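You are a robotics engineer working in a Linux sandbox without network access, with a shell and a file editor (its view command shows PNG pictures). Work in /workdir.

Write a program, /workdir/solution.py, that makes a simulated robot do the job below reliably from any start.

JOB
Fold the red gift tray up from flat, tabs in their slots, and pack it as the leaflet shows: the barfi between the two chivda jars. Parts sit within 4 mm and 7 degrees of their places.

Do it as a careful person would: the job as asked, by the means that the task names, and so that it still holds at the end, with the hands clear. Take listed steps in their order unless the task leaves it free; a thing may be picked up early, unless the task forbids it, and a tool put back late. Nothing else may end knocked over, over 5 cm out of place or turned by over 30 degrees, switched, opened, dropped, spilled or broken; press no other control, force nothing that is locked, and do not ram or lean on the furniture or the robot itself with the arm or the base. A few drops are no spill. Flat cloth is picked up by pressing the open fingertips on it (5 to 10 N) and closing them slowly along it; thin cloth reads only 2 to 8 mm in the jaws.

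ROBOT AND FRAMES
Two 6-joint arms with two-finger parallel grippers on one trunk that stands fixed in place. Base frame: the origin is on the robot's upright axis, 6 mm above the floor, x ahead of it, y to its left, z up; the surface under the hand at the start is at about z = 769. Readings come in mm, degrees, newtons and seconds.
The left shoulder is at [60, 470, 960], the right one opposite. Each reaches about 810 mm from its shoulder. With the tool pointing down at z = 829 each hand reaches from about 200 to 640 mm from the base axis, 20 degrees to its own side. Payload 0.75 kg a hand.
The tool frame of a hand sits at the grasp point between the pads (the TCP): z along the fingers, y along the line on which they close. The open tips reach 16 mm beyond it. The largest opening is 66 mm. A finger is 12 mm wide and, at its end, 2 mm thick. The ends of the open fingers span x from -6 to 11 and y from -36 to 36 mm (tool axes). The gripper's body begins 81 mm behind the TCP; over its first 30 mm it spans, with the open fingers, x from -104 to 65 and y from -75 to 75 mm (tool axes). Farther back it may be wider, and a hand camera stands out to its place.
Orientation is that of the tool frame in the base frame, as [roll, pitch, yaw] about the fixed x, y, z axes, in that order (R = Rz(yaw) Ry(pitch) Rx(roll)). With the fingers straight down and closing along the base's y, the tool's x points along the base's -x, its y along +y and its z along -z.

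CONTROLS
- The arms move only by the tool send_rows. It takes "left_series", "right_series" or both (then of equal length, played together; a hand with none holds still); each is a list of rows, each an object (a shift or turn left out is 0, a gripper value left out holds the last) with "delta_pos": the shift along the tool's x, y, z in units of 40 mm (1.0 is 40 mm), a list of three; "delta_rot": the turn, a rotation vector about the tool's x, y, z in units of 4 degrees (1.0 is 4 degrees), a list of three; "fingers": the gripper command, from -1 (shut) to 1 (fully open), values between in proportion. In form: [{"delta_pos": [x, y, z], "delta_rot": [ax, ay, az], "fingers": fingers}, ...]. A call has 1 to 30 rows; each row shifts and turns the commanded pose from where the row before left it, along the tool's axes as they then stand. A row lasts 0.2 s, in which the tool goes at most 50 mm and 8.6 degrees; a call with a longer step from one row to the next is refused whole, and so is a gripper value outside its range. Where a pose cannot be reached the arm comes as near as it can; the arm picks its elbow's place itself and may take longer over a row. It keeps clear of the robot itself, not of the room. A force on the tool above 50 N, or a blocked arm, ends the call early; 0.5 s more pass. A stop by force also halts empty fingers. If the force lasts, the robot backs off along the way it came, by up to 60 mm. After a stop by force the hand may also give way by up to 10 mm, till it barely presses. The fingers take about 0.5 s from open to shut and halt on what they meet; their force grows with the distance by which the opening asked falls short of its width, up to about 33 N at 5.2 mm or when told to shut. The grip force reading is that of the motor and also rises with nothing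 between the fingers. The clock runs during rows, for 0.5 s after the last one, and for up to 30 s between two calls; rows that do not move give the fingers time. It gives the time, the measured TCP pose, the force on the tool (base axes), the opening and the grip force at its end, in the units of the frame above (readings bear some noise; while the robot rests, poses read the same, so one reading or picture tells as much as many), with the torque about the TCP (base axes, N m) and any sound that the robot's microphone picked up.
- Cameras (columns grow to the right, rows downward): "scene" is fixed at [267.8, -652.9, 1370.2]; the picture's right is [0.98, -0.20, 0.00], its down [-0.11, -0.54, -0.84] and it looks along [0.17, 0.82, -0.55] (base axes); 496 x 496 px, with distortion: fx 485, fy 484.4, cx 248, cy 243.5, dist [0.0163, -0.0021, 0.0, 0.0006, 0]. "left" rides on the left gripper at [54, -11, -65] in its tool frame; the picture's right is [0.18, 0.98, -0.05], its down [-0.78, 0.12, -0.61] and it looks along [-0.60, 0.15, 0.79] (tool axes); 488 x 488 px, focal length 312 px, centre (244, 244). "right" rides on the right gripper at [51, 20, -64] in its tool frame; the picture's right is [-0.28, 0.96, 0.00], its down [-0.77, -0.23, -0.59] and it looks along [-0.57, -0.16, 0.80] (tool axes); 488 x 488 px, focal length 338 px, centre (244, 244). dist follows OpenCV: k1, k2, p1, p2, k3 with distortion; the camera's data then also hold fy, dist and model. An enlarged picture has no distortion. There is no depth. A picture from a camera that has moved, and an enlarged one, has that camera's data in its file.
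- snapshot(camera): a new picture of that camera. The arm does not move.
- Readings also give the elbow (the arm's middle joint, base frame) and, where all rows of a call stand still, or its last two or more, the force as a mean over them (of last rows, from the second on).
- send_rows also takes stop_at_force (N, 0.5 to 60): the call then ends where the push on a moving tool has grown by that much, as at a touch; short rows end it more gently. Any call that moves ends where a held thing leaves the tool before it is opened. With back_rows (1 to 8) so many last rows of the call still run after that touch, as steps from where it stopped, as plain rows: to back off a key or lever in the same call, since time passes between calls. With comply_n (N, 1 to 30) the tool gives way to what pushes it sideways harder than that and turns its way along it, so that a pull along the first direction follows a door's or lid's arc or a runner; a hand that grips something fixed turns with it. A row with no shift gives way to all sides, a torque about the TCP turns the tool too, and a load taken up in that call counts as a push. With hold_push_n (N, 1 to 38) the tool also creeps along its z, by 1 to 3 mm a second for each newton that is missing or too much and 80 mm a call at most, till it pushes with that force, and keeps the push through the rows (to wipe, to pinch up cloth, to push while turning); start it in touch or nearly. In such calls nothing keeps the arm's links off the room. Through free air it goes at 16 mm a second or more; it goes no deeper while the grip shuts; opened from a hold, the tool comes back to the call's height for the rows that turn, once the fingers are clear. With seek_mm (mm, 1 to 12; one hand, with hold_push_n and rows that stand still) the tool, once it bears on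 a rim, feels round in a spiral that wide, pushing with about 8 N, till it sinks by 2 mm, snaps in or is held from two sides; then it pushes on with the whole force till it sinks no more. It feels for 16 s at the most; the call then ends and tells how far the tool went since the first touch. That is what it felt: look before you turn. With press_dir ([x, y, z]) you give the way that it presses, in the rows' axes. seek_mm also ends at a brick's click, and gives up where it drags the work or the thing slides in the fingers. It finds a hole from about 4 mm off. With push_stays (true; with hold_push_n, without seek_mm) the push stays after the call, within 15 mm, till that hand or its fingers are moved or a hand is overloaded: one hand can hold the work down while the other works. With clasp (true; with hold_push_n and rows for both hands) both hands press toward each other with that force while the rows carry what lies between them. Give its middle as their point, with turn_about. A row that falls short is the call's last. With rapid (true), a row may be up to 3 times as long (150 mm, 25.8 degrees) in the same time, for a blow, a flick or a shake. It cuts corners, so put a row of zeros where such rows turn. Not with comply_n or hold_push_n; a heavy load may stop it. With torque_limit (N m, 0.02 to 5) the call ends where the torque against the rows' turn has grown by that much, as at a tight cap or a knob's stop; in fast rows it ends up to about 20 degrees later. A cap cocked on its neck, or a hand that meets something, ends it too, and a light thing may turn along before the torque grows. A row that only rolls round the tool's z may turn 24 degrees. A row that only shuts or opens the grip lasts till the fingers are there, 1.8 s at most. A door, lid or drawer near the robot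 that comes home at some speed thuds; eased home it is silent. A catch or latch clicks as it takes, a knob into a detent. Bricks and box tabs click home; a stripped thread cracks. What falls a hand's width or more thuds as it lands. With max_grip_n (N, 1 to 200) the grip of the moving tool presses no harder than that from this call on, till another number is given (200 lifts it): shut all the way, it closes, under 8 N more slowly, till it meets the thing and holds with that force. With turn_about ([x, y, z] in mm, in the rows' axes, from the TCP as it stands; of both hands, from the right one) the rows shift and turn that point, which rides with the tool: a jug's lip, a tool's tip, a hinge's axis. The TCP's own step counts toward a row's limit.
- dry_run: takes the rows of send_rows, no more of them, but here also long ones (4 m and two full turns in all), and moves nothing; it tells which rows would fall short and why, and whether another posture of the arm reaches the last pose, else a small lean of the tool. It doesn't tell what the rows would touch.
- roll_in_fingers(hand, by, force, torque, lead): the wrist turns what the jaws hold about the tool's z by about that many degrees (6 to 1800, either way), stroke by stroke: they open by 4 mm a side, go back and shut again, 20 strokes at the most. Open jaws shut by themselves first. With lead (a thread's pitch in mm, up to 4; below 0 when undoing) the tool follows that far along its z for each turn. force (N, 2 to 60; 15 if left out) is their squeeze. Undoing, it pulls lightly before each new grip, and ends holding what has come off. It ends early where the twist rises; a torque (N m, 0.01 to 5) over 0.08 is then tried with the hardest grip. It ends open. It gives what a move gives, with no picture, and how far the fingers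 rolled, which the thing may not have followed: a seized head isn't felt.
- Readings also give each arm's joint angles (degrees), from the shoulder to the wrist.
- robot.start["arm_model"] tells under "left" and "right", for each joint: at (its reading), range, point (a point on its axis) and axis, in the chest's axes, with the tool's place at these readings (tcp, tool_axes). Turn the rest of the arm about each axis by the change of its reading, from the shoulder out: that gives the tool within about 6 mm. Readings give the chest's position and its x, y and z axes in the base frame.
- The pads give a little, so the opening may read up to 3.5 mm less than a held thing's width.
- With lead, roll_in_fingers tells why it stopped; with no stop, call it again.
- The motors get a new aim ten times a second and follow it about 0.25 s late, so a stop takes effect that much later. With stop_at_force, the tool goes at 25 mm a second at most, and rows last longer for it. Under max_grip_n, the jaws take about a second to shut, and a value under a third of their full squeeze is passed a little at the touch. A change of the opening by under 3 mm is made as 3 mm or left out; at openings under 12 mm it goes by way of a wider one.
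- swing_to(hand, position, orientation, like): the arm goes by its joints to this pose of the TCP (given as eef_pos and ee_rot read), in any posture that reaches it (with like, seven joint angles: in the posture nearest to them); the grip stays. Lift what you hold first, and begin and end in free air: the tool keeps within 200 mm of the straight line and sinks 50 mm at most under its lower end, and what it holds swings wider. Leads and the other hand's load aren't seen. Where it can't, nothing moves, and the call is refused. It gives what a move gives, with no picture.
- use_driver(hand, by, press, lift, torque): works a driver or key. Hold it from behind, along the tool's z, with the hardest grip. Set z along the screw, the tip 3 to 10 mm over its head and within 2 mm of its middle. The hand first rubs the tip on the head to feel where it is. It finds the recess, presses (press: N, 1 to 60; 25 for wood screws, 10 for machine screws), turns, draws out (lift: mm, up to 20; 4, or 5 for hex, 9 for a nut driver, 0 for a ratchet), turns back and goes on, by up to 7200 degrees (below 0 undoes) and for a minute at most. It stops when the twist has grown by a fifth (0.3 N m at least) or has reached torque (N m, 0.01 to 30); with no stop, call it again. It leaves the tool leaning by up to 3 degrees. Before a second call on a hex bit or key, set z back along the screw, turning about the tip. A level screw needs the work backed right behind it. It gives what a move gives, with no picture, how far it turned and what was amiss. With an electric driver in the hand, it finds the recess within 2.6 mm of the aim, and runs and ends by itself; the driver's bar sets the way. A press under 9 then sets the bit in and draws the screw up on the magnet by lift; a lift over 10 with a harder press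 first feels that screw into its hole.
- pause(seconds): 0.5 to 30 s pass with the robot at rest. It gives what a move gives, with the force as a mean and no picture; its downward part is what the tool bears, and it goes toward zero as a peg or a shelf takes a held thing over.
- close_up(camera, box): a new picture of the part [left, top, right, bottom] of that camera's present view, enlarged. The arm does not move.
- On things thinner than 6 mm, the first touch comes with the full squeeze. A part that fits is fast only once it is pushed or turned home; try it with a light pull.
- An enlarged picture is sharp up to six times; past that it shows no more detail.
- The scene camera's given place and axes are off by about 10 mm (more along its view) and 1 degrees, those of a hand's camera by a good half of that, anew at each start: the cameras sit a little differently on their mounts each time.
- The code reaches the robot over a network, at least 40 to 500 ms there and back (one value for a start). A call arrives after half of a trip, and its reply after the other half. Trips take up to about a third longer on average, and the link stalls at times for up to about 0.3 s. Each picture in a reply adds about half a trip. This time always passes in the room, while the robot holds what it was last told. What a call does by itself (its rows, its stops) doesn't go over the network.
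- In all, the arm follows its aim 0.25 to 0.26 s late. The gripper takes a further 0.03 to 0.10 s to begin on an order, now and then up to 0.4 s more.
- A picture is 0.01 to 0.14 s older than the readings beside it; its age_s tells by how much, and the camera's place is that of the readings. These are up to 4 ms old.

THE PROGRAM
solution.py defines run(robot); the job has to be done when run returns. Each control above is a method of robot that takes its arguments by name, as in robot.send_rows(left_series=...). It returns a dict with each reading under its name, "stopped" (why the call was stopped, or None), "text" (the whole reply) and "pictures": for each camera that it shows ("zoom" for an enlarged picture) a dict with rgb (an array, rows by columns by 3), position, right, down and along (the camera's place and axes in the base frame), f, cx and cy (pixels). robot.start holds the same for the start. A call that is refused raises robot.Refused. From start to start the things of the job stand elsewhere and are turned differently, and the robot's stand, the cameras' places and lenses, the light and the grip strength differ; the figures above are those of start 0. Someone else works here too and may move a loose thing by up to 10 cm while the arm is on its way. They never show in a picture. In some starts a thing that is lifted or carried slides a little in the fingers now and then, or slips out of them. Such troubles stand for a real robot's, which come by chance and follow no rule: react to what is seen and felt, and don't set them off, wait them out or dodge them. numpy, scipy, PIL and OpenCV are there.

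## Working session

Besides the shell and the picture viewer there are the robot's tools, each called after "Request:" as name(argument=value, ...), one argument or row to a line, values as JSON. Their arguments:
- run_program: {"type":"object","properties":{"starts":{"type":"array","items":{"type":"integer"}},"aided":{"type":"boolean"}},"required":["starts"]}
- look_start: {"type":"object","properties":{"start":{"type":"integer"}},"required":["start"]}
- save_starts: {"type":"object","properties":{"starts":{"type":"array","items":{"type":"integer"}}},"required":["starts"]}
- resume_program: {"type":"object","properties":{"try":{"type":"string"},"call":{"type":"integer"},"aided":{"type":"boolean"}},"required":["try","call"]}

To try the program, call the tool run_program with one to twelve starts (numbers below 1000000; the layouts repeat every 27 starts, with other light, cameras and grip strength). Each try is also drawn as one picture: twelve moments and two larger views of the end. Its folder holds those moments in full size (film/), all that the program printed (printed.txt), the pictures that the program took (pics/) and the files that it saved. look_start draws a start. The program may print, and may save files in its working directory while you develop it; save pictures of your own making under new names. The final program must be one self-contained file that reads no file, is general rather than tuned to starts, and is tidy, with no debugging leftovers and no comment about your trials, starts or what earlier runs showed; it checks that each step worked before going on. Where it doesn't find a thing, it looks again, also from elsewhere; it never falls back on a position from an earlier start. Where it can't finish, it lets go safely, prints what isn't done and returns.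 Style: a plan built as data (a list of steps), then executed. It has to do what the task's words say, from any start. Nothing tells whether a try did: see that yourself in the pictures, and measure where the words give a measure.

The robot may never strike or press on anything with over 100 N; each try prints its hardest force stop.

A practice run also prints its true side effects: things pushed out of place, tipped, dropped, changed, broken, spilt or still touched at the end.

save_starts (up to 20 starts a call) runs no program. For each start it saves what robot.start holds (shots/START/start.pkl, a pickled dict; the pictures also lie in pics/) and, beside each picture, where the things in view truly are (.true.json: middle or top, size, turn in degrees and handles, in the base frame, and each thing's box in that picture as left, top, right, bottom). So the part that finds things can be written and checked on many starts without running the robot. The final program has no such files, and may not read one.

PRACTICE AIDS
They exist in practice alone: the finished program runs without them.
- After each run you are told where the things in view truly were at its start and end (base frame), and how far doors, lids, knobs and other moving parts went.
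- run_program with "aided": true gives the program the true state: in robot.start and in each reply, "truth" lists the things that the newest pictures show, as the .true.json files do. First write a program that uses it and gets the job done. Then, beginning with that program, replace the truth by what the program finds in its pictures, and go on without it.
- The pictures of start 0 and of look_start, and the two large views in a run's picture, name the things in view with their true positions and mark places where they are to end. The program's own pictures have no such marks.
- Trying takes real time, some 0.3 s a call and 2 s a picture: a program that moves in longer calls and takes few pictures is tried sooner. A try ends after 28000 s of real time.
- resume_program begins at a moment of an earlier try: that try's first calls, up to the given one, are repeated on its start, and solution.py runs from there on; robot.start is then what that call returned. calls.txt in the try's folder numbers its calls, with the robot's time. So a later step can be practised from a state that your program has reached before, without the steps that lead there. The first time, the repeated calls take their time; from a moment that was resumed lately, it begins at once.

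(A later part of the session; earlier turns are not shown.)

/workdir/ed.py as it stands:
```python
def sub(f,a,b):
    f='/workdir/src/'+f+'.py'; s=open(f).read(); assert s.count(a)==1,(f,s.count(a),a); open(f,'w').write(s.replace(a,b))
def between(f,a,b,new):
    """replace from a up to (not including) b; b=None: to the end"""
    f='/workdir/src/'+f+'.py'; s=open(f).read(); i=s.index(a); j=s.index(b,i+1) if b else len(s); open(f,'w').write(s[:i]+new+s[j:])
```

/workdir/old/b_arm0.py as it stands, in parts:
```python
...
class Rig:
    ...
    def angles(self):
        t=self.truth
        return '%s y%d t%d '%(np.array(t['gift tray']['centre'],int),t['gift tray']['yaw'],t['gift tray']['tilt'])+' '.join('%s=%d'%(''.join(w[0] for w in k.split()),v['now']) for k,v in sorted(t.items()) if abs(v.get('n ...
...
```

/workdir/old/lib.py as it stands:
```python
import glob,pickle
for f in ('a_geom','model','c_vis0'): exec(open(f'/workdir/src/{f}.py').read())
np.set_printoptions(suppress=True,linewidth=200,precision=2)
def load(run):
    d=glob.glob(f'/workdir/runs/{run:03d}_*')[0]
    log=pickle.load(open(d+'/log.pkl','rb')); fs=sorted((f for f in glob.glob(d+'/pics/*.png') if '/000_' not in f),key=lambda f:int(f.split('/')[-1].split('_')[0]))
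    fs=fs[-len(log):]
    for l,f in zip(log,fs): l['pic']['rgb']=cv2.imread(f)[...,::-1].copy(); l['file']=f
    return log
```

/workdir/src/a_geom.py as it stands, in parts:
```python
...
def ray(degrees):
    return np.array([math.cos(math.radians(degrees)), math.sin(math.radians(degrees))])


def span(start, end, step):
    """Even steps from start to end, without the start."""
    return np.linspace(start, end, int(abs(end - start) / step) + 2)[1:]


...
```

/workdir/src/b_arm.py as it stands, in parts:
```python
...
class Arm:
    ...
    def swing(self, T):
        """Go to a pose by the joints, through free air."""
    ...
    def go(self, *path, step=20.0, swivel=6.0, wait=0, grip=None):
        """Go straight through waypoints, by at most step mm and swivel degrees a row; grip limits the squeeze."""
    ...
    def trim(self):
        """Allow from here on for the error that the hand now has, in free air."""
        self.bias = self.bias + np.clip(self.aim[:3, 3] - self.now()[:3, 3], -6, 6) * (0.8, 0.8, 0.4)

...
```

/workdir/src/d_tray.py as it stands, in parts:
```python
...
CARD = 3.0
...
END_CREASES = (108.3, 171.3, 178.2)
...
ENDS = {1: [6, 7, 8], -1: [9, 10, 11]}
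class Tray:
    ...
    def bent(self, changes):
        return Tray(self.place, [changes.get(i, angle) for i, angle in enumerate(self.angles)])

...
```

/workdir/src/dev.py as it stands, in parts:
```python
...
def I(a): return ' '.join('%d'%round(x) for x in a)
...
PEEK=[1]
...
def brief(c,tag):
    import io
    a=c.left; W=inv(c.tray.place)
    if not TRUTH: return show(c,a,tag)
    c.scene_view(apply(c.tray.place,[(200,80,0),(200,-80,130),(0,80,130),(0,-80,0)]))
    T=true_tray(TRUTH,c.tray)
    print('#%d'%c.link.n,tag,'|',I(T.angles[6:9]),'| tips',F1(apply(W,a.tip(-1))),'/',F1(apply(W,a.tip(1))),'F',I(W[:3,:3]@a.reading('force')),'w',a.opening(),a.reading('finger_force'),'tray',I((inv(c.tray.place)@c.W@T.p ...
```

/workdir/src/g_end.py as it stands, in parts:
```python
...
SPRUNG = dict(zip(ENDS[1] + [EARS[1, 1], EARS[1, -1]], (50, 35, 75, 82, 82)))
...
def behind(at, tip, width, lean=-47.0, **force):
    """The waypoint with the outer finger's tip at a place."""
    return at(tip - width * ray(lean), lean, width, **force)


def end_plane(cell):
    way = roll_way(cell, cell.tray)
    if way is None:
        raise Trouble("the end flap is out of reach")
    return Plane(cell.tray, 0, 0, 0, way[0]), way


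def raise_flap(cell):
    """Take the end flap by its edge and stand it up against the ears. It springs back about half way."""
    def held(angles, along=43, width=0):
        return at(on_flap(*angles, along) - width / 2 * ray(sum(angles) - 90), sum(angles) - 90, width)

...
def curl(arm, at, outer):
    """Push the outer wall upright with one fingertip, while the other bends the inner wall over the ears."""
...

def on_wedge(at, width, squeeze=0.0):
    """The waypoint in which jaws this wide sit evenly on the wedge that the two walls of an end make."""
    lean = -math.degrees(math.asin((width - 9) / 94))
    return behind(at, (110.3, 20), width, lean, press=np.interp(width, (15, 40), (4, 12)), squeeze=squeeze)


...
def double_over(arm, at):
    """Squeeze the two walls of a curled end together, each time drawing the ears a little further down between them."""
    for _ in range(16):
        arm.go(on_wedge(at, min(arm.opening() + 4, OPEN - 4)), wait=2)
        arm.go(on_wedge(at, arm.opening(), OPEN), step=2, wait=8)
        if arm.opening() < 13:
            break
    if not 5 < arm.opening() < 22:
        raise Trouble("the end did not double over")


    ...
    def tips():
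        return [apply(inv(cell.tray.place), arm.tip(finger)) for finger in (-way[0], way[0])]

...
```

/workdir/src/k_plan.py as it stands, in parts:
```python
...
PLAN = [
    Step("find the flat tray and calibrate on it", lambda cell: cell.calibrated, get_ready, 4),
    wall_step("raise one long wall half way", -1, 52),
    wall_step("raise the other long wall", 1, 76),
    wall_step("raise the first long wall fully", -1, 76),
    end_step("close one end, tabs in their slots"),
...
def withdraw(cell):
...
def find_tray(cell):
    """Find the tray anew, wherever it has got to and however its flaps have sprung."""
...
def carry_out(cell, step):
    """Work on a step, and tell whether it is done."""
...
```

```bash
cd /workdir && cat src/k_plan.py src/dev.py exp/e8.py exp/e12.py mk.sh s.py p.sh res.py; cat src/model.py
```

```text
# ---------------------------------------------------------------- the plan

# A step is done again and again, as often as it has tries, until its check holds. What it needs is seen to first.
Step = namedtuple("Step", "name done do tries needs", defaults=(1, ()))


def within_reach(suits, move):
    return Step("bring the tray within reach", lambda cell: cell.held_down or suits(cell, cell.tray, 0.975), partial(move, suits=suits))


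def wall_step(name, side, angle):
    return Step(name, lambda cell: cell.tray.angles[WALLS[side]] > angle,
                lambda cell: pinch_up(cell, WALLS[side], *wall_pinch(cell.tray, side)), 12,
                [within_reach(partial(suits_wall, side=side), drag)])


def ear_step(side):
    return Step("fold an ear in", lambda cell: cell.tray.angles[EARS[1, side]] > 65, partial(fold_ear, side=side))


def end_step(name):
    crease = Step("crease the inner wall", lambda cell: cell.tray.angles[ENDS[1][1:]].sum() > 11 or cell.held_down,
                  lambda cell: pinch_up(cell, ENDS[1][2], 61, INNER_CREASE, 40))
    hold = Step("hold the tray down", lambda cell: cell.held_down, hold_down)
    stand = Step("stand the end flap up", lambda cell: cell.tray.angles[ENDS[1][0]] > 33 or cell.tray.angles[ENDS[1]].sum() > 100, raise_flap)
    return Step(name, lambda cell: cell.tray.closed(1), roll_end, 24, [within_reach(suits_end, slide), crease, hold, ear_step(1), ear_step(-1), stand])


def face_other_end(cell):
    cell.tray = cell.tray.reversed()


def packing_steps():
    steps, kept = [], []
    for name, home in zip(("put the barfi in the middle", "put a jar on one side", "put a jar on the other side"), HOMES):
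        steps.append(Step(name, partial(is_well_placed, home=home), partial(pack, home=home), 16, list(kept)))
        kept.append(steps[-1]._replace(done=partial(is_home, home=home)))
    return steps + [Step("have all three in their places", lambda cell: all(step.done(cell) for step in kept), inspect, 10, kept)]


PLAN = [
    Step("find the flat tray and calibrate on it", lambda cell: cell.calibrated, get_ready, 4),
    wall_step("raise one long wall half way", -1, 52),
    wall_step("raise the other long wall", 1, 76),
    wall_step("raise the first long wall fully", -1, 76),
    end_step("close one end, tabs in their slots"),
    Step("turn to the other end", lambda cell: cell.tray.closed(-1), face_other_end),
    end_step("close the other end, tabs in their slots"),
    within_reach(suits_packing, slide)._replace(tries=4),
    *packing_steps(),
]


def let_go(cell, arm):
    """Open a hand, after it has set down what it carries, and draw it up clear of the work."""
    if arm.reading("finger_force") > 2 and arm.opening() > 25:
        arm.lower(raised(arm.aim, min(0, cell.table + 15 - arm.tip()[2])))
    if arm.tip()[2] < cell.table + HOVER - 15:
        arm.go((arm.now(), min(OPEN, arm.opening() + 22)), wait=3, grip=200)
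        arm.rise(cell.table + HOVER - arm.tip()[2])


def withdraw(cell):
    for arm in (cell.left, cell.right):
        with contextlib.suppress(Trouble):
            if cell.calibrated:
                let_go(cell, arm)
    cell.held_down = False
    for arm in (cell.left, cell.right, cell.left):
        with contextlib.suppress(Trouble):
            cell.park(arm)


def find_tray(cell):
    """Find the tray anew, wherever it has got to and however its flaps have sprung."""
    view, known = cell.scene_view(), cell.tray
    take_red(view, known)
    seen, expected = (view.on_plane(2 * np.argwhere(mask).mean(0)[None, ::-1], cell.table + 20)[0]
                      for mask in (view.coarse, view.drawn(known.solids(view.camera[:3, 3]))))
    guesses = [Tray(pose(None, seen - expected) @ known.place @ level(0, 0, 0, yaw), known.angles) for yaw in (0, -30, 30, -60, 60)]
    view = cell.scene_view(np.vstack([guess.corners() for guess in guesses]))
    cell.tray = min((sight_tray(view, guess, shift=20, bend=0) for guess in guesses), key=lambda s: s[2])[0]
    if all(map(cell.tray.closed, ENDS)):
        return inspect(cell)
    changes = [{EARS[1, side]: 80} for side in WALLS] + [RAISED, SPRUNG, CLOSED]
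    survey(cell, *[cell.tray.bent(change) for change in changes if min(known.angles[:2]) > 60], shift=15, bend=20)


def carry_out(cell, step):
    """Work on a step, and tell whether it is done."""
    lost = False
    for _ in range(step.tries):
        try:
            if lost and cell.calibrated:
                find_tray(cell)
            lost = False
            if step.done(cell):
                return True
            doing = next((need for need in step.needs if not need.done(cell)), step)
            print('>', doing.name)  # DEV
            doing.do(cell)
        except Trouble as trouble:
            print(f"Trouble while trying to {step.name}: {trouble}.")
            where()  # DEV
            withdraw(cell)
            lost = True
    return not lost and step.done(cell)


def execute(cell, plan):
    left = list(plan)
    try:
        while left and carry_out(cell, left[0]):
            left.pop(0)
    finally:
        withdraw(cell)
        print("Not done: " + "; ".join(step.name for step in left) + "." if left else "The tray is folded and packed.")


def run(robot):
    execute(Cell(robot), PLAN)


# ---- development harness
import pickle
np.set_printoptions(suppress=True,linewidth=200,precision=2)
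LOG=[]; TRUTH={}; CELL=[]
def _note(r):
    if 'truth' in r and any(t['name']=='chivda jar' for t in r['truth']): TRUTH['jars']={'all':[t for t in r['truth'] if t['name']=='chivda jar']}
    for t in r.get('truth',[]): TRUTH[t['name'].replace('gift tray ','')]=t
_call=Link.call
def _logged(s,control,**kw):
    r=_call(s,control,**kw); _note(r); s.n=getattr(s,'n',0)+1
    if r.get('stopped'): print('  STOPPED',r['stopped'])
    if r.get('heard'): print('  HEARD',r['heard'])
    if control in('snapshot','close_up'):
        p=list(r['pictures'].values())[0]
        LOG.append(dict(n=s.n,cam=kw['camera'],pic={k:v for k,v in p.items() if k!='rgb'},last={k:v for k,v in s.last.items() if k not in('pictures','text','truth')},truth=dict(TRUTH),state=state(CELL[0]) if CELL else None))
    return r
Link.call=_logged
def state(c):
    d={k:v for k,v in c.__dict__.items() if k not in('link','left','right','scene_picture','tray','map','last_view','placings')}
    d['items']=[(i.name,i.place) for i in c.items]
    d['tray']=c.tray and (c.tray.place,c.tray.angles)
    for a in (c.left,c.right): d[a.hand]={k:v for k,v in a.__dict__.items() if k not in('link','chain')}; d[a.hand]['chain']=dict(a.chain.__dict__)
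    return pickle.dumps(d)
def finish():
    pickle.dump(LOG,open('log.pkl','wb')); pickle.dump(CELL[0].scene_picture,open('scene.pkl','wb')); pickle.dump({k:v for k,v in CELL[0].map.__dict__.items() if k!='grid'},open('map.pkl','wb')); print(' '*2500)

NAMES=['front wall','back wall','left front ear','left back ear','right front ear','right back ear']+[a+b for a in('left ','right ') for b in('outer wall','wall top','inner wall')]
def true_tray(truth,like):
    t=truth['gift tray']; T=Tray(level(*t['centre'][:2],t['centre'][2]-1.5,t['yaw']+180),[truth.get(n,{}).get('now',0) for n in NAMES])
    return T if T.place[:3,0]@like.place[:3,0]>0 else T.reversed()
def I(a): return ' '.join('%d'%round(x) for x in a)
def F1(a): return ' '.join('%.1f'%x for x in a)
def tell(c,tag=''):
    s='#%d t%.0f %s at %s | %s | ex %s'%(c.link.n,c.link.last['time_s'],tag,I([*c.tray.place[:2,3],heading(c.tray.place[:3,0])]),I(c.tray.angles),I(100*np.ravel(getattr(c,'explained',0))))
    if 'gift tray' in TRUTH:
        T=true_tray(TRUTH,c.tray)
        if not hasattr(c,'W'): c.W=c.tray.place@inv(T.place)
        D=inv(c.W@T.place)@c.tray.place; s+=' || err %s | %s'%(F1([*D[:3,3],heading(D[:3,0])]),I(T.angles))
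    print(s)
def show(c,a,tag=''):
    W=inv(c.tray.place)
    print('   #%d'%c.link.n,a.hand[0],tag,'tips',F1(apply(W,a.tip(-1))),'/',F1(apply(W,a.tip(1))),'err',F1(W[:3,:3]@(a.now()-a.aim)[:3,3]),'F',I(W[:3,:3]@a.reading('force')),'w',a.opening(),a.reading('finger_force'))
_look=look
def look(c,a,*o,**k):
    c.explained=[]
    try: _look(c,a,*o,**k)
    finally: tell(c,'look')
_go=Arm.go; VERB=[1]; WATCH=['settle','set_down','let_go']
def _shown(a,*p,**k):
    try: return _go(a,*p,**k)
    finally:
        import sys
        f=sys._getframe(1)
        if VERB[0] or f.f_code.co_name in WATCH: show(CELL[0],a,f.f_code.co_name)
Arm.go=_shown
RESUME=None
def begin(robot):
    if not RESUME:
        c=Cell(robot); CELL.append(c); return c
    import base64,zlib
    st,last,truth,n,sp,m=pickle.loads(zlib.decompress(base64.b85decode(RESUME))); TRUTH.update(truth)
    d=pickle.loads(st); c=Cell.__new__(Cell); c.link=Link(robot); c.link.last=last; c.link.n=n
    for h in SIDE:
        a=Arm.__new__(Arm); a.parked=None; a.__dict__.update(d.pop(h)); ch=Chain.__new__(Chain); ch.__dict__.update(a.chain); a.chain=ch; a.link=c.link; setattr(c,h,a)
    c.calibrated=True; c.failed_grasps=[]; c.placings=[]; c.__dict__.update(d); c.tray=Tray(*c.tray); c.items=[(Jar if k=='jar' else Barfi)(p) for k,p in d.get('items',[])]; c.scene_picture=sp; c.map=TableMap(); c.map.edges,c.map.looks=m['edges'],m['looks']; c.map.finish(m['blank']); CELL.append(c); return c
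def run(robot):
    c=begin(robot)
    try: trial(c)
    except Exception as e:
        import traceback; print("FAIL",repr(e),[(f.name,f.lineno) for f in traceback.extract_tb(e.__traceback__)][1:])
    finish()
def where():
    import sys,traceback; print('   at #%d'%CELL[0].link.n,[(f.name,f.lineno) for f in traceback.extract_tb(sys.exc_info()[2]) if f.name[0] not in '_<'][1:])
PEEK=[1]
def peek(c):
    if PEEK[0]: c.scene_view(apply(c.tray.place,[(200,80,0),(200,-80,130),(0,80,130),(0,-80,0)]))
    if PEEK[0] and TRUTH: T=true_tray(TRUTH,c.tray); print('   #%d peek'%c.link.n,I(T.angles),F1((inv(c.tray.place)@c.W@T.place)[:3,3]))

_notice=notice
def notice(c,v):
    DEBUG.clear(); seen=_notice(c,v); out=[]
    for it in seen:
        P=inv(c.tray.place)@it.place; ins=c.tray.holds(it.place[:3,3])
        s=it.name[0]+(' in '+F1(P[:2,3]) if ins else ' '+I([*it.place[:2,3],P[2,3]]))+(' y%.1f'%(heading((P if ins else it.place)[:3,0])%180) if it.name=='barfi' else '')
        tr=TRUTH.get('jars',{}).get('all',[]) if it.name=='jar' else [TRUTH[k] for k in('barfi pack',) if k in TRUTH]
        if tr and 'gift tray' in TRUTH:
            T=true_tray(TRUTH,c.tray); e=min((P[:2,3]-apply(inv(T.place),t['centre'])[:2] for t in tr),key=np.linalg.norm); s+=' (e %s)'%F1(e)
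        out.append(s)
    print('#%d t%.0f seen'%(c.link.n,c.link.last['time_s']),' | '.join(out),'||',' '.join('%d%s'%(100*d[0],'-jb'[int(d[1])]) for d in DEBUG))
    return seen
def brief(c,tag):
    import io
    a=c.left; W=inv(c.tray.place)
    if not TRUTH: return show(c,a,tag)
    c.scene_view(apply(c.tray.place,[(200,80,0),(200,-80,130),(0,80,130),(0,-80,0)]))
    T=true_tray(TRUTH,c.tray)
    print('#%d'%c.link.n,tag,'|',I(T.angles[6:9]),'| tips',F1(apply(W,a.tip(-1))),'/',F1(apply(W,a.tip(1))),'F',I(W[:3,:3]@a.reading('force')),'w',a.opening(),a.reading('finger_force'),'tray',I((inv(c.tray.place)@c.W@T.place)[:3,3]))
def trial(c):
    VERB[0]=0; PEEK[0]=0
    execute(c,PLAN)
def trial(c):
    VERB[0]=0; PEEK[0]=0; WATCH[:]=['double_over']
    print(carry_out(c,PLAN[4]._replace(tries=3)))
cd /workdir; cat src/[a-z]_*.py src/dev.py exp/$1.py > solution.py
import sys,glob,re
for d in sorted(glob.glob('/workdir/runs/%03d_start*'%int(sys.argv[1])),key=lambda d:int(d.split('start')[1])):
    L=[re.sub(' +',' ',l).strip() for l in open(d+'/printed.txt')]; out={}; seen=''; seats=[]
    for i,l in enumerate(L):
        if l.startswith('Trouble'):
            k=re.sub(r'Trouble while trying to |, tabs in their slots|stopped in row \d+ ','',l)[:110]; out.setdefault(k,[]).append(L[i+1].split()[1] if L[i+1].startswith('at #') else '')
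        elif l.startswith(('FAIL','Not done','The tray is f')): out[l[:250 if l[0]=='F' else 50]]=[]
        elif ' seen ' in l: seen=l.split('||')[0]
        elif re.match(r'#\d+ seat',l): seats.append(l.split('|')[1].split()[1])
        elif re.match(r'#\d+ doubled',l): seats.append('/')
    print('==',d.split('_')[-1],'seats',' '.join(seats),seen)
    for k,v in out.items(): print('  ',k,'x%d %s'%(len(v),' '.join(v[:3])) if v else '')
# p.sh RUN START [grep-v pattern]
sed 's/  */ /g' /workdir/runs/$(printf %03d $1)_start$2/printed.txt | grep -v "${3:-zzzz}" | grep -v '^ *$' | cut -c1-175
"""res.py RUN START N EXP : build solution.py that resumes at picture call N"""
from lib import *
import base64,zlib,json
run,st,n=map(int,sys.argv[1:4]); l=entry(run,st,n); d=glob.glob(f'runs/{run:03d}_start{st}')[0]
sp=pickle.load(open(d+'/scene.pkl','rb')) if os.path.exists(d+'/scene.pkl') else pickle.load(open(f'shots/{st}/start.pkl','rb'))['pictures']['scene']
sp=dict(sp,rgb=sp['rgb']*0); m=pickle.load(open(d+'/map.pkl','rb'))
blob=base64.b85encode(zlib.compress(pickle.dumps((l['state'],l['last'],l['truth'],n,sp,{k:m[k] for k in('edges','looks','blank')})))).decode()
os.system('sh mk.sh '+sys.argv[4]); open('solution.py','a').write('\nRESUME=%r\n'%blob); print(d.split('/')[-1],n,len(blob))
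MODEL={'arm_model': {'left': {'at': [52.34, 19.0, 0.0, 75.03, 0.06, 87.24, 51.96], 'range': [[-175.0, 175.0], [-104.0, 70.0], [0.0, 0.0], [2.0, 178.0], [-175.0, 175.0], [-105.0, 126.0], [-175.0, 175.0]], 'point': [[60.0, 470.0, -48.1], [60.0, 470.0, 0.0], [60.0, 470.0, 0.0], [154.1, 348.1, 264.3], [276.0, 190.2, 250.2], [336.9, 111.2, 243.1], [335.4, 113.0, 138.4]], 'axis': [[0.0, 0.0, -1.0], [0.7916, 0.611, 0.0], [0.0, 0.0, 0.0], [0.7916, 0.611, 0.0], [-0.6095, 0.7897, 0.0704], [0.7916, 0.6111, -0.0011], [0.0145, -0.017, 0.9998]], 'slides': [False, False, False, False, False, False, False], 'tcp': [334.1, 114.6, 43.4], 'tool_axes': [[-0.9999, 0.0056, 0.0138], [0.0058, 0.9998, 0.017], [-0.0137, 0.017, -0.9998]]}, 'right': {'at': [60.0, 12.37, 0.0, 69.48, 0.12, 99.51, 59.7], 'range': [[-175.0, 175.0], [-104.0, 70.0], [0.0, 0.0], [2.0, 178.0], [-175.0, 175.0], [-105.0, 126.0], [-175.0, 175.0]], 'point': [[60.0, -470.0, -48.0], [60.0, -470.0, 0.0], [60.0, -470.0, 0.0], [121.2, -364.0, 280.3], [220.2, -192.5, 308.6], [269.7, -106.8, 322.8], [268.2, -108.8, 218.1]], 'axis': [[0.0, 0.0, 1.0], [-0.8661, 0.4999, 0.0], [0.0, 0.0, 0.0], [-0.8661, 0.4999, 0.0], [0.4949, 0.8573, 0.1418], [-0.8662, 0.4997, 0.0021], [-0.0136, -0.0195, -0.9997]], 'slides': [False, False, False, False, False, False, False], 'tcp': [267.0, -110.7, 123.1], 'tool_axes': [[-0.9999, -0.0047, 0.0129], [-0.0049, 0.9998, -0.0194], [-0.0128, -0.0195, -0.9997]]}}, 'chest position': [-0.1, -0.0, 960.1]}
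```

```bash
cd /workdir && sh p.sh 83 27 | head -70; ls runs | tail -12; diff old/src_082/g_end.py src/g_end.py | head -120
```

```text
> stand the end flap up
#202 taken | 2 5 34 | tips 206.9 -0.3 33.2 / 208.3 -0.3 31.8 F 1 -8 -6 w 2.0 30.7 tray 0 1 0
#204 upright | 89 1 19 | tips 94.3 -0.7 110.8 / 96.2 -0.7 111.4 F 9 10 0 w 2.0 31.0 tray 0 1 1
#209 t398 look at 445 188 92 | 71 77 75 77 -5 -9 41 3 24 -2 0 2 | ex 96 1 71 4 || err -0.0 -0.4 0.0 -0.2 | 71 76 74 74 -3 -8 43 0 23 0 0 0
> close one end, tabs in their slots
#213 swept | 97 10 41 | tips 67.9 -2.5 93.4 / 102.8 -2.4 54.8 F 5 0 -4 w 52.1 0.5 tray 0 0 0
#215 curled | 99 10 68 | tips 54.7 -2.6 74.1 / 103.2 -3.2 38.7 F 12 12 27 w 60.1 7.6 tray 0 0 0
 #216 l double_over tips 54.3 -2.8 71.2 / 107.1 -4.0 33.6 err -3.8 -3.2 14.8 F 3 6 30 w 64.8 7.6
 #217 l double_over tips 58.9 -3.0 70.5 / 104.6 -4.0 35.9 err -2.3 -3.3 13.9 F 3 8 32 w 57.3 25.2
 #218 l double_over tips 56.1 -2.8 68.8 / 107.7 -3.9 33.5 err -2.8 -3.1 14.1 F 4 9 19 w 62.6 4.8
 #219 l double_over tips 59.6 -3.3 69.1 / 104.5 -4.6 37.4 err -2.5 -3.6 15.4 F 3 7 27 w 55.0 27.3
 #220 l double_over tips 56.6 -3.0 67.5 / 107.3 -4.4 34.8 err -3.2 -3.4 15.4 F 4 8 20 w 60.3 5.2
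 #221 l double_over tips 59.2 -3.2 67.9 / 104.2 -4.6 38.0 err -3.2 -3.6 16.5 F 4 4 26 w 54.0 29.4
 #222 l double_over tips 56.5 -3.2 66.6 / 107.0 -4.5 34.9 err -3.6 -3.5 15.6 F 3 9 20 w 59.6 5.0
 #223 l double_over tips 59.3 -3.5 67.2 / 104.4 -4.8 37.5 err -3.2 -3.8 16.3 F 2 3 27 w 54.0 29.0
 #224 l double_over tips 56.6 -3.5 65.9 / 107.0 -4.9 34.5 err -3.6 -3.9 15.1 F 4 8 21 w 59.4 4.2
 #225 l double_over tips 59.0 -3.6 66.3 / 104.6 -4.9 37.0 err -3.4 -3.9 15.8 F 3 6 23 w 54.2 29.8
 #226 l double_over tips 56.3 -3.7 65.3 / 106.9 -5.1 33.8 err -3.8 -4.1 14.4 F 3 8 18 w 59.6 5.1
 #227 l double_over tips 58.8 -3.7 65.7 / 104.7 -5.0 36.1 err -3.4 -4.0 14.9 F 3 3 25 w 54.7 29.5
 #228 l double_over tips 56.2 -3.7 64.6 / 107.0 -4.5 32.1 err -3.6 -3.8 12.8 F 2 6 18 w 60.3 5.1
 #229 l double_over tips 58.9 -3.9 65.1 / 105.3 -4.8 34.4 err -2.9 -4.0 13.3 F 1 0 24 w 55.7 29.4
 #230 l double_over tips 56.3 -3.7 63.6 / 107.6 -4.4 30.1 err -3.1 -3.7 10.7 F 0 1 16 w 61.2 5.1
 #231 l double_over tips 59.2 -3.7 63.9 / 105.7 -4.4 32.6 err -2.4 -3.8 11.3 F 1 0 22 w 56.1 28.9
 #232 l double_over tips 56.3 -3.6 62.6 / 107.9 -4.1 28.7 err -2.9 -3.6 9.3 F 3 4 16 w 61.7 4.8
 #233 l double_over tips 59.6 -3.3 62.7 / 106.3 -3.9 30.6 err -1.7 -3.4 9.3 F 1 -3 22 w 56.6 27.4
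 #234 l double_over tips 56.8 -3.3 61.4 / 108.5 -3.8 27.2 err -2.3 -3.3 7.7 F 1 2 15 w 62.0 4.7
 #235 l double_over tips 60.3 -3.2 61.4 / 106.6 -3.6 29.4 err -1.2 -3.2 7.9 F -1 -2 20 w 56.3 26.5
 #236 l double_over tips 57.3 -2.8 59.8 / 108.8 -3.5 26.0 err -2.0 -2.9 6.4 F 1 2 13 w 61.6 4.2
 #237 l double_over tips 60.6 -2.6 59.3 / 107.1 -3.2 28.0 err -1.0 -2.7 6.5 F 2 1 20 w 56.0 27.1
 #238 l double_over tips 57.5 -2.2 57.2 / 108.8 -3.0 24.4 err -2.0 -2.4 4.6 F 2 4 11 w 60.9 3.8
 #239 l double_over tips 63.4 -2.0 55.6 / 108.2 -2.8 26.3 err 0.8 -2.3 4.2 F 1 3 13 w 53.5 26.7
 #240 l double_over tips 63.8 1.4 44.1 / 113.6 1.0 15.7 err 2.7 1.1 -4.7 F 1 1 -2 w 57.4 0.4
 #241 l double_over tips 80.3 0.8 35.8 / 107.5 0.3 20.8 err 7.6 0.5 -6.2 F 2 -1 0 w 31.1 25.5
 #242 l double_over tips 74.8 2.6 24.9 / 108.9 2.4 15.5 err -1.8 2.3 -4.6 F 1 7 4 w 35.4 1.5
 #243 l double_over tips 92.3 2.2 19.2 / 107.5 2.1 15.2 err 6.1 1.9 -7.7 F 1 0 4 w 15.7 30.8
 #244 l double_over tips 88.7 2.8 18.8 / 108.3 2.7 16.7 err -2.1 2.7 -3.4 F 3 9 3 w 19.7 1.7
 #245 l double_over tips 98.5 2.2 17.4 / 107.2 2.2 16.6 err 2.0 2.1 -4.1 F 4 4 4 w 8.7 30.9
#246 doubled | 90 58 122 | tips 98.5 2.2 17.4 / 107.2 2.2 16.6 F 4 4 4 w 8.7 30.9 tray -2 -2 0
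#249 climbed | 90 59 120 | tips 93.9 -3.1 40.5 / 99.9 -47.3 81.8 F -16 -7 -4 w 60.8 0.7 tray -2 -2 0
 HEARD click, click
#258 seat 15 47 | 90 93 88 | tips 92.1 1.8 33.4 / 99.7 -45.0 64.4 F -17 -7 39 w 56.7 11.3 tray -2 -2 0
#266 seat 6 42 | 90 95 85 | tips 91.5 1.3 33.6 / 99.5 -45.2 64.8 F -6 -2 38 w 56.6 12.7 tray -2 -2 0
#273 t505 look at 444 182 90 | 88 88 90 90 -6 -9 90 90 90 -2 0 3 | ex 92 3 98 2 92 4 || err 0.0 0.2 0.0 0.7 | 87 87 90 90 -4 -8 90 94 86 0 0 0
True
078_start3
078_start6
079_start3
080_start3
081_start3
082_start27
082_start28
082_start29
082_start30
082_start31
082_start33
083_start27
3a4
> RAISED = dict(zip(ENDS[1], (45, 3, 22)))
79,100c80,128
< def on_flap(outer, top, inner, along, out=0.0):
<     """A place on the back of the inner wall, with the three creases of the end folded so far."""
<     angle = outer + top + inner
<     return (END_CREASES[0], CARD / 2) + WALL * ray(outer) + 7 * ray(outer + top) + along * ray(angle) + out * ray(angle - 90)
< 
< 
< def roll_stroke(at, folded):
<     """The waypoints in which the fingers come down outside an end that is folded so far, lift it, and curl it over the ears."""
<     def astride(outer, angle, height, press=0.0):
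<         tip = on_flap(outer, 0.3 * (angle - outer), 0.7 * (angle - outer), 47, 1.5)
<         across = (END_CREASES[0], CARD / 2) + height * ray(outer) + 1.5 * ray(outer - 90) - tip
<         return at(tip, max(-47, heading(across), 0.6 * (angle - 272)), min(OPEN, np.linalg.norm(across)), press)
< 
<     if folded[0] > 30 and sum(folded) > 110:
<         tip = on_flap(*folded, 45, 4)
<         lean = max(-47, heading(on_flap(*folded, 0) + (14, -14) - tip))
<         over = [at(tip + (0, up), lean, OPEN) for up in (60, 20, 0)]
<         return over, [astride(66, 66 + sum(folded[1:]), 56)], [astride(*row) for row in ((80, 185, 44), (86, 192, 32), (88, 200, 22, 4))]
<     under = [at((260, 100), -47), at((255, 14), -47), at((255, 3), -47), at((231, 3), -47, 0, 2)]
<     lift = [at(on_flap(0, 0, a, 52 - a / 8), -47) for a in span(0, 40, 4)]
<     lift += [at(on_flap(a, 10, 31, 47), -47, min(46, a)) for a in span(0, 62, 4)]
<     return under, lift, [astride(*row) for row in ((76, 135, 60), (83, 160, 44), (86, 180, 32), (88, 200, 22, 4))]
---
> def on_flap(outer, top, inner, along):
>     """A place on the inner wall, with the three creases of the end folded so far."""
>     return (END_CREASES[0], CARD / 2) + WALL * ray(outer) + 7 * ray(outer + top) + along * ray(outer + top + inner)
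> 
> 
> def behind(at, tip, width, lean=-47.0, **force):
>     """The waypoint with the outer finger's tip at a place."""
>     return at(tip - width * ray(lean), lean, width, **force)
> 
> 
> def end_plane(cell):
>     way = roll_way(cell, cell.tray)
>     if way is None:
>         raise Trouble("the end flap is out of reach")
>     return Plane(cell.tray, 0, 0, 0, way[0]), way
> 
> 
> def raise_flap(cell):
>     """Take the end flap by its edge and stand it up against the ears. It springs back about half way."""
>     def held(angles, along=43, width=0):
>         return at(on_flap(*angles, along) - width / 2 * ray(sum(angles) - 90), sum(angles) - 90, width)
> 
>     arm, before, (at, _) = cell.left, cell.tray, end_plane(cell)
>     outer, top, inner = np.maximum(before.angles[ENDS[1]], 0)
>     taken, upright, rest = (outer, top, max(inner, 43 - outer - top)), (92, 5, 12), (50, 3, 20)
>     lean = sum(taken) - 90
>     outside, under = (np.maximum(on_flap(outer, top, inner - 24, along), CARD) for along in (77, 50))
>     arm.swing(behind(at, outside + (0, 80), 46, lean)[0])
>     arm.go(behind(at, outside + (0, 11), 46, lean), step=12, grip=200)
>     arm.trim()
>     arm.go(behind(at, outside, 46, lean), behind(at, under, 46, lean, press=2), held(taken, width=10), held(taken), step=4, wait=3)
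>     brief(cell, 'taken')  # DEV
>     arm.go(*[held(angles) for angles in (*np.linspace(taken, upright, 16), upright, upright)])
>     brief(cell, 'upright')  # DEV
>     arm.go(*[held(angles) for angles in np.linspace(upright, rest, 7)], held(rest, width=36), wait=2)
>     arm.go(held(rest, 100, 36))
>     cell.tray = before.bent(RAISED)
>     survey(cell, before)
> 
> 
> def curl(arm, at, outer):
>     """Push the outer wall upright with one fingertip, while the other bends the inner wall over the ears."""
>     tips = [(END_CREASES[0], CARD / 2) + 48 * ray(angle) + CARD / 2 * ray(angle - 90) for angle in (outer, *span(outer, 90, 6))]
>     arm.swing(behind(at, (235, 110), 52)[0])
>     arm.go(behind(at, (230, 54), 52), step=12, grip=200)
>     arm.trim()
>     arm.go(*[behind(at, tip, 52) for tip in (tips[0] + (25, 0), *tips)], behind(at, tips[-1], 52, press=6, toward=180), step=7, wait=1)
>     brief(CELL[0], 'swept')  # DEV
>     arm.go(behind(at, (110, 33), 62, -39, press=4, toward=180), behind(at, (110, 23), 58, -34, press=5, toward=235), step=5, swivel=3)
106c134
<     return at((END_CREASES[0] + 2, 20) - width * ray(lean), lean, width, np.interp(width, (15, 40), (4, 12)), squeeze)
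---
>     return behind(at, (110.3, 20), width, lean, press=np.interp(width, (15, 40), (4, 12)), squeeze=squeeze)
120,121c148,149
<     return [forked(tray, way, *row) for row in (((100, 0, 23), (148, 0, 23), 0), ((97, 2, 28), (141, 38, 39), 7), ((95, 6, 33), (122, 50, 66), 13),
<                                                 ((94, 9, 34), (114, 54, 77)), ((94, 9, 34), (99, 56, 77)))]
---
>     return [forked(tray, way, *row) for row in (((100, 0, 23), (148, 0, 23), 0), ((97, 2, 30), (141, 38, 41), 7), ((95, 4, 37), (122, 48, 70), 13),
>                                                 ((94, 4, 39), (114, 49, 82), 16, 9), ((94, 4, 39), (99, 48, 80), 16, 9))]
127c155
<         rolling = (260, 100, -47, 0), (255, 3, -47, 0), (135, 110, -47, 46), (60, 70, -38, 62)
---
>         rolling = (225, 115, -47, 46), (225, 36, -47, 46), (210, 30, -47, 0), (160, 100, -15, 0), (95, 112, 19, 0), (200, 150, -47, 52), (62, 70, -38, 62)
150,152c178,185
<     arm, clicks, offset = cell.left, cell.link.clicks, 3.0
<     wall = 95.0
<     for push in (14, 18, 18, 22, 22, 22):
---
>     def tips():
>         return [apply(inv(cell.tray.place), arm.tip(finger)) for finger in (-way[0], way[0])]
> 
>     def astride(push, press=0):
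>         return forked(cell.tray, way, (wall, 4, 37 if press else 39), (wall + ahead, 47, 67 if press else 74), push=push, press=press)
> 
>     arm, clicks, wall, ahead = cell.left, cell.link.clicks, 95.0, 3.0
>     for push in (15, 19, 19, 22, 15):
155,160c188,194
<         arm.go(forked(cell.tray, way, (wall, 9, 33), (wall + offset, 58, 73), push=push), swivel=2, wait=2)
<         wall, rim = (apply(inv(cell.tray.place), arm.tip(finger))[0] for finger in (-way[0], way[0]))
<         offset += wall + 6 - rim
<         arm.go(forked(cell.tray, way, (wall, 9, 33), (wall + offset, 58, 73), push=push))
<         for press in (8, *range(22, 50, 5)):
<             arm.go(forked(cell.tray, way, (wall, 9, 31), (wall + offset, 60, 67), push=push, press=press), swivel=2, wait=1)
---
>         arm.go(astride(push), swivel=2, wait=2)
>         wall, ahead = tips()[0][0], ahead + 6 - (tips()[1] - tips()[0])[0]
>         arm.go(astride(push), astride(push, 8), swivel=2, wait=1)
>         for press in range(22, 53, 5):
>             arm.go(astride(push, press), wait=1)
>             if tips()[1][2] < HEIGHT - 8:
>                 raise Trouble("the finger has missed the rim")
166c200
<     arm.go(forked(cell.tray, way, (wall, 9, 31), (wall + offset, 57, 73), push=0), forked(cell.tray, way, (wall - 12, 9, 36), (wall - 8, 57, 78), push=0))
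---
```

```bash
cd /workdir && cat ed.py && python3 - <<'E'
from ed import *
sub('g_end',"""    arm.go(*[behind(at, tip, 52) for tip in (tips[0] + (25, 0), *tips)], behind(at, tips[-1], 52, press=6, toward=180), step=7, wait=1)
""","""    arm.go(*[behind(at, tip, 52) for tip in (tips[0] + (25, 0), *tips)], behind(at, tips[-1], 52, press=1.5, toward=180), step=7, wait=1)
""")
sub('g_end',"behind(at, (110, 33), 62, -39, press=4, toward=180), behind(at, (110, 23), 58, -34, press=5, toward=235)","behind(at, (110, 33), 62, -39, press=2, toward=225), behind(at, (110, 23), 58, -34, press=5, toward=255)")
sub('g_end',"for _ in range(16):\n        arm.go(on_wedge","for _ in range(28):\n        arm.go(on_wedge")
E
cat > exp/e13.py <<'E'
def trial(c):
    VERB[0]=0; PEEK[0]=0; WATCH[:]=['double_over']
    raise_flap(c)
    arm, before, (at, way) = c.left, c.tray, end_plane(c)
    curl(arm, at, min(before.angles[ENDS[1][0]], 55))
    brief(c,'curled')
    c.tray = before.bent(SPRUNG)
    double_over(arm, at)
    brief(c,'doubled')
    withdraw(c)
    find_tray(c)
    print(carry_out(c,PLAN[4]._replace(tries=5)))
E
python3 res.py 82 27 198 e13
```

```text
def sub(f,a,b):
    f='/workdir/src/'+f+'.py'; s=open(f).read(); assert s.count(a)==1,(f,s.count(a),a); open(f,'w').write(s.replace(a,b))
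def between(f,a,b,new):
    """replace from a up to (not including) b; b=None: to the end"""
    f='/workdir/src/'+f+'.py'; s=open(f).read(); i=s.index(a); j=s.index(b,i+1) if b else len(s); open(f,'w').write(s[:i]+new+s[j:])
082_start27 198 59633
```

Request:
resume_program(
  try="082_start27",
  call=198,
  aided=true,
)

```text
start 27: the program ran to its end; ended at 481 s after 55 calls; force stops 0; side effects: gift right side is still touched; gift left side is still touched; gift left inner is still touched; picture: runs/084_start27/film.png
truly, at the start (base frame, mm): gift tray middle [483.0, 211.0, 771.0], turned -60.0 degrees; barfi pack middle [573.0, -141.0, 796.0], turned 17.0 degrees; chivda jar middle [385.0, -188.0, 805.0], turned 149.0 degrees; chivda jar middle [486.0, -158.0, 805.0], turned -61.0 degrees; gift tray front wall middle [396.0, 161.0, 771.0], turned to 0.0 degrees (shut 90.0, open 0.0); gift tray left front ear middle [329.0, 280.0, 771.0], turned to 0.0 degrees (shut 90.0, open 0.0); snack board middle [477.0, -167.0, 774.0], turned -65.0 degrees; gift tray right front ear middle [465.0, 44.0, 771.0], turned to 0.0 degrees (shut 90.0, open 0.0); gift tray left outer wall middle [413.0, 332.0, 771.0], turned to 0.0 degrees (shut 90.0, open 0.0); gift tray left wall top middle [396.0, 363.0, 771.0], turned to 0.0 degrees (shut 90.0, open 0.0); gift tray left inner wall middle [379.0, 392.0, 771.0], turned to 0.0 degrees (shut 90.0, open 0.0); gift tray right outer wall middle [553.0, 90.0, 771.0], turned to 0.0 degrees (shut 90.0, open 0.0)
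truly, at the end (base frame, mm): gift tray middle [455.0, 188.0, 771.0], turned -90.0 degrees; barfi pack middle [573.0, -141.0, 796.0], turned 17.0 degrees; chivda jar middle [385.0, -188.0, 805.0], turned 149.0 degrees; chivda jar middle [486.0, -158.0, 805.0], turned -61.0 degrees; gift tray left inner wall middle [455.0, 277.0, 813.0], turned to 120.3 degrees (shut 90.0, open 0.0); gift tray left wall top middle [455.0, 295.0, 837.0], turned to 27.9 degrees (shut 90.0, open 0.0); gift tray left outer wall middle [455.0, 296.0, 802.0], turned to 89.8 degrees (shut 90.0, open 0.0); gift tray right outer wall middle [455.0, 48.0, 771.0], turned to -0.0 degrees (shut 90.0, open 0.0); gift tray left back ear middle [494.0, 293.0, 802.0], turned to 89.6 degrees (shut 90.0, open 0.0); gift tray left front ear middle [411.0, 293.0, 806.0], turned to 89.5 degrees (shut 90.0, open 0.0); gift tray right wall top middle [455.0, 13.0, 771.0], turned to 0.4 degrees (shut 90.0, open 0.0); gift tray right back ear middle [530.0, 52.0, 801.0], turned to -8.3 degrees (shut 90.0, open 0.0); gift tray right front ear middle [379.0, 52.0, 800.0], turned to -3.4 degrees (shut 90.0, open 0.0); gift tray right inner wall middle [455.0, -21.0, 771.0], turned to 0.1 degrees (shut 90.0, open 0.0); gift tray back wall middle [525.0, 188.0, 802.0], turned to 87.0 degrees (shut 90.0, open 0.0); gift tray front wall middle [380.0, 188.0, 802.0], turned to 80.3 degrees (shut 90.0, open 0.0)
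truly, parts that move: gift tray front wall turns from 90 (shut) to 0 (open) degrees: 0 at the start, 0 to 82.9 on the way, 80.3 at the end; gift tray left front ear turns from 90 (shut) to 0 (open) degrees: 0 at the start, 0 to 123 on the way, 89.5 at the end; gift tray right front ear turns from 90 (shut) to 0 (open) degrees: 0 at the start, -3.4 to 0 on the way, -3.4 at the end; gift tray left outer wall turns from 90 (shut) to 0 (open) degrees: 0 at the start, 0 to 99.5 on the way, 89.8 at the end; gift tray left wall top turns from 90 (shut) to 0 (open) degrees: 0 at the start, -0.4 to 27.9 on the way, 27.9 at the end; gift tray left inner wall turns from 90 (shut) to 0 (open) degrees: 0 at the start, 0 to 120.4 on the way, 120.3 at the end; gift tray right outer wall turns from 90 (shut) to 0 (open) degrees: 0 at the start, 0 to 1.4 on the way, -0 at the end; gift tray right wall top turns from 90 (shut) to 0 (open) degrees: 0.1 at the start, 0.1 to 0.4 on the way, 0.4 at the end
```

```bash
cd /workdir && sh p.sh 84 27 | awk '!/double_over/ || NR%2' | head -90
```

```text
#202 taken | 2 5 34 | tips 206.7 -0.6 33.3 / 208.0 -0.6 31.8 F 2 -9 -5 w 2.0 31.1 tray 1 1 0
#204 upright | 89 1 19 | tips 94.5 -1.3 110.7 / 96.4 -1.3 111.4 F 7 10 0 w 2.0 31.3 tray 0 1 1
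#209 t398 look at 445 188 92 | 71 77 75 77 -5 -9 41 3 23 -1 0 2 | ex 96 1 69 4 || err -0.1 -0.5 0.0 -0.3 | 71 76 74 74 -3 -8 44 0 23 0 0 0
#213 swept | 97 10 38 | tips 77.6 -6.1 91.0 / 112.5 -5.5 52.9 F 3 1 -3 w 51.7 0.0 tray 0 1 2
#215 curled | 99 16 61 | tips 63.9 -6.7 73.9 / 112.1 -6.6 39.2 F 14 13 30 w 59.4 5.0 tray 0 0 0
 #217 l double_over tips 66.7 -6.9 70.8 / 103.0 -7.7 43.6 err 0.7 -6.9 18.3 F 6 8 37 w 45.4 28.5
 #219 l double_over tips 65.4 -8.7 69.0 / 100.8 -9.8 50.3 err -4.1 -8.6 28.2 F 5 7 42 w 40.0 31.1
 #221 l double_over tips 64.9 -10.1 67.9 / 100.3 -11.2 51.8 err -6.3 -9.9 31.0 F 4 8 40 w 38.9 30.8
 #223 l double_over tips 65.2 -10.6 67.7 / 100.2 -11.5 51.8 err -6.4 -10.3 31.2 F 2 3 43 w 38.4 31.4
 #225 l double_over tips 65.0 -10.9 66.9 / 100.4 -11.8 51.6 err -6.8 -10.6 31.0 F 3 8 41 w 38.6 31.1
 #227 l double_over tips 65.3 -10.9 66.6 / 100.6 -11.7 51.0 err -6.4 -10.5 30.5 F 3 7 42 w 38.6 31.2
 #229 l double_over tips 64.8 -10.9 66.2 / 100.4 -11.7 50.6 err -6.8 -10.5 30.1 F 4 5 40 w 38.8 30.9
 #231 l double_over tips 65.2 -11.1 66.0 / 100.6 -11.8 50.3 err -6.4 -10.7 29.7 F 4 5 40 w 38.8 30.8
 #233 l double_over tips 65.5 -11.1 65.7 / 101.0 -11.8 50.1 err -6.1 -10.6 29.5 F 4 5 39 w 38.8 30.7
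 #235 l double_over tips 65.5 -11.3 65.5 / 101.1 -12.1 50.0 err -6.1 -10.9 29.4 F 3 6 37 w 38.8 30.9
 #237 l double_over tips 66.2 -11.5 65.4 / 101.6 -12.2 50.0 err -5.5 -11.1 29.3 F 3 6 36 w 38.6 30.7
 #239 l double_over tips 66.0 -11.5 64.6 / 101.7 -12.3 49.2 err -5.6 -11.2 28.7 F 3 5 36 w 38.9 30.9
 #241 l double_over tips 66.4 -11.8 64.5 / 102.2 -12.5 48.6 err -4.8 -11.3 28.0 F 1 0 37 w 39.2 30.6
 #243 l double_over tips 66.4 -11.8 63.9 / 102.7 -12.5 47.7 err -4.6 -11.3 27.2 F 2 1 36 w 39.8 30.8
 #245 l double_over tips 67.0 -12.1 62.9 / 103.5 -12.6 46.5 err -3.7 -11.5 25.9 F 1 1 32 w 40.0 27.7
 #247 l double_over tips 67.1 -12.3 62.2 / 103.8 -12.8 45.5 err -3.4 -11.7 24.9 F 1 0 29 w 40.3 28.8
 #249 l double_over tips 67.4 -12.1 60.7 / 104.4 -12.6 44.0 err -3.0 -11.5 23.4 F 1 1 28 w 40.6 27.9
 #251 l double_over tips 68.2 -12.2 59.6 / 105.7 -12.6 42.5 err -1.8 -11.6 21.9 F -1 0 25 w 41.2 26.6
 STOPPED stopped in row 9 (left hand): the held thing left the tool; the commanded pose is now the measured one
FAIL Trouble('the left hand was stopped: stopped in row 9 (left hand): the held thing left the tool; the commanded pose is now the measured one') [('trial', 1971), ('double_ov
```

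```bash
cd /workdir && cat v3.py && python3 v3.py 84 27 204 209 213 215
```

```text
"""v3.py run start n n ... : raw pictures (fK = film frame K)"""
from lib import *
r,s=map(int,sys.argv[1:3]); L={l['n']:l for l in load(r,s)}; F=sorted(glob.glob(f'runs/{r:03d}_start{s}/film/*'))
os.system("rm -f pics/m1.png"); ns=[n if n[0]=="f" else str(min(L,key=lambda k:abs(k-int(n)))) for n in sys.argv[3:]]
ims=[cv2.resize(cv2.imread(F[int(n[1:])] if n[0]=='f' else L[int(n)]['file']),(488,488)) for n in ns]
sheet(ims,min(len(ims),3 if len(ims)<7 else 4 if len(ims)<13 else 5),400 if len(ims)<7 else 320 if len(ims)<13 else 270); print(ns)
for n in ns:
    if n[0]!='f' and 'gift tray' in L[int(n)]['truth']: l=L[int(n)]; t=true_tray(l['truth'],cell_of(l).tray); print(n,I(t.angles),t.place[:3,3])
['204', '209', '213', '215']
204 71 76 89 89 -3 -8 89 1 19 1 0 0 [451.  191.  770.5]
209 71 76 74 74 -3 -8 44 0 23 0 0 0 [451.  191.  769.5]
213 69 74 110 123 -3 -8 97 10 38 1 0 0 [451.  191.  771.5]
215 69 71 114 122 -3 -8 99 16 61 0 0 0 [452.  191.  769.5]
```

View /workdir/pics/m1.png

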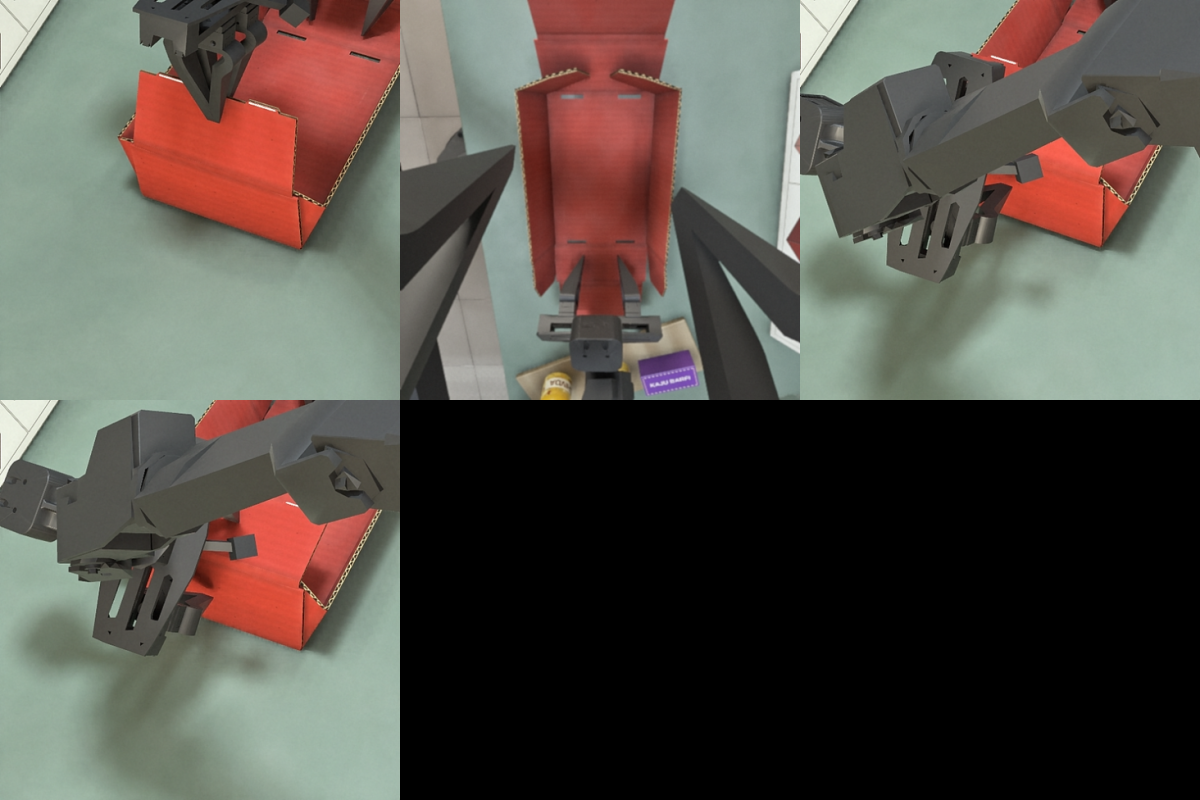

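```bash
cd /workdir && python3 - <<'E'
from ed import *
sub('g_end',"taken, upright, rest = (outer, top, max(inner, 43 - outer - top)), (92, 5, 12), (50, 3, 20)","taken, curled, upright, rest = (outer, top, max(inner, 43 - outer - top)), (5, 15, 105), (90, 0, 25), (48, 3, 45)")
sub('g_end',"""    arm.go(*[held(angles) for angles in (*np.linspace(taken, upright, 16), upright, upright)])
""","""    arm.go(*[held(angles) for angles in (*np.linspace(taken, curled, 12), curled, curled)])
    brief(cell, 'overbent')  # DEV
    arm.go(*[held(angles) for angles in (*np.linspace(curled, upright, 16), upright, upright)])
""")
sub('g_end',"(45, 3, 22)","(44, 3, 45)")
between('g_end','def curl(','def on_wedge','''def curl(arm, at, outer):
    """Push the outer wall upright with one fingertip, while the other bends the inner wall over the ears."""
    tips = [(END_CREASES[0], CARD / 2) + np.interp(a, (65, 90), (48, 38)) * ray(a) + CARD / 2 * ray(a - 90) for a in (outer, *span(outer, 88, 6))]
    arm.swing(behind(at, (235, 110), 56)[0])
    arm.go(behind(at, (230, 54), 56), step=12, grip=200)
    arm.trim()
    arm.go(*[behind(at, tip, 56) for tip in (tips[0] + (25, 0), *tips)], behind(at, tips[-1], 56, press=4, toward=225), step=7, wait=1)
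    brief(CELL[0], 'swept')  # DEV
    arm.go(behind(at, (110, 30), 62, -39, press=4, toward=225), behind(at, (110, 23), 58, -34, press=5, toward=255), step=5, swivel=3)


''')
sub('dev',"I(T.angles[6:9]),'| tips'","I(T.angles[6:9]),'(',I(T.angles[:4]),') | tips'")
E
python3 res.py 82 27 198 e13
```

```text
082_start27 198 59633
```

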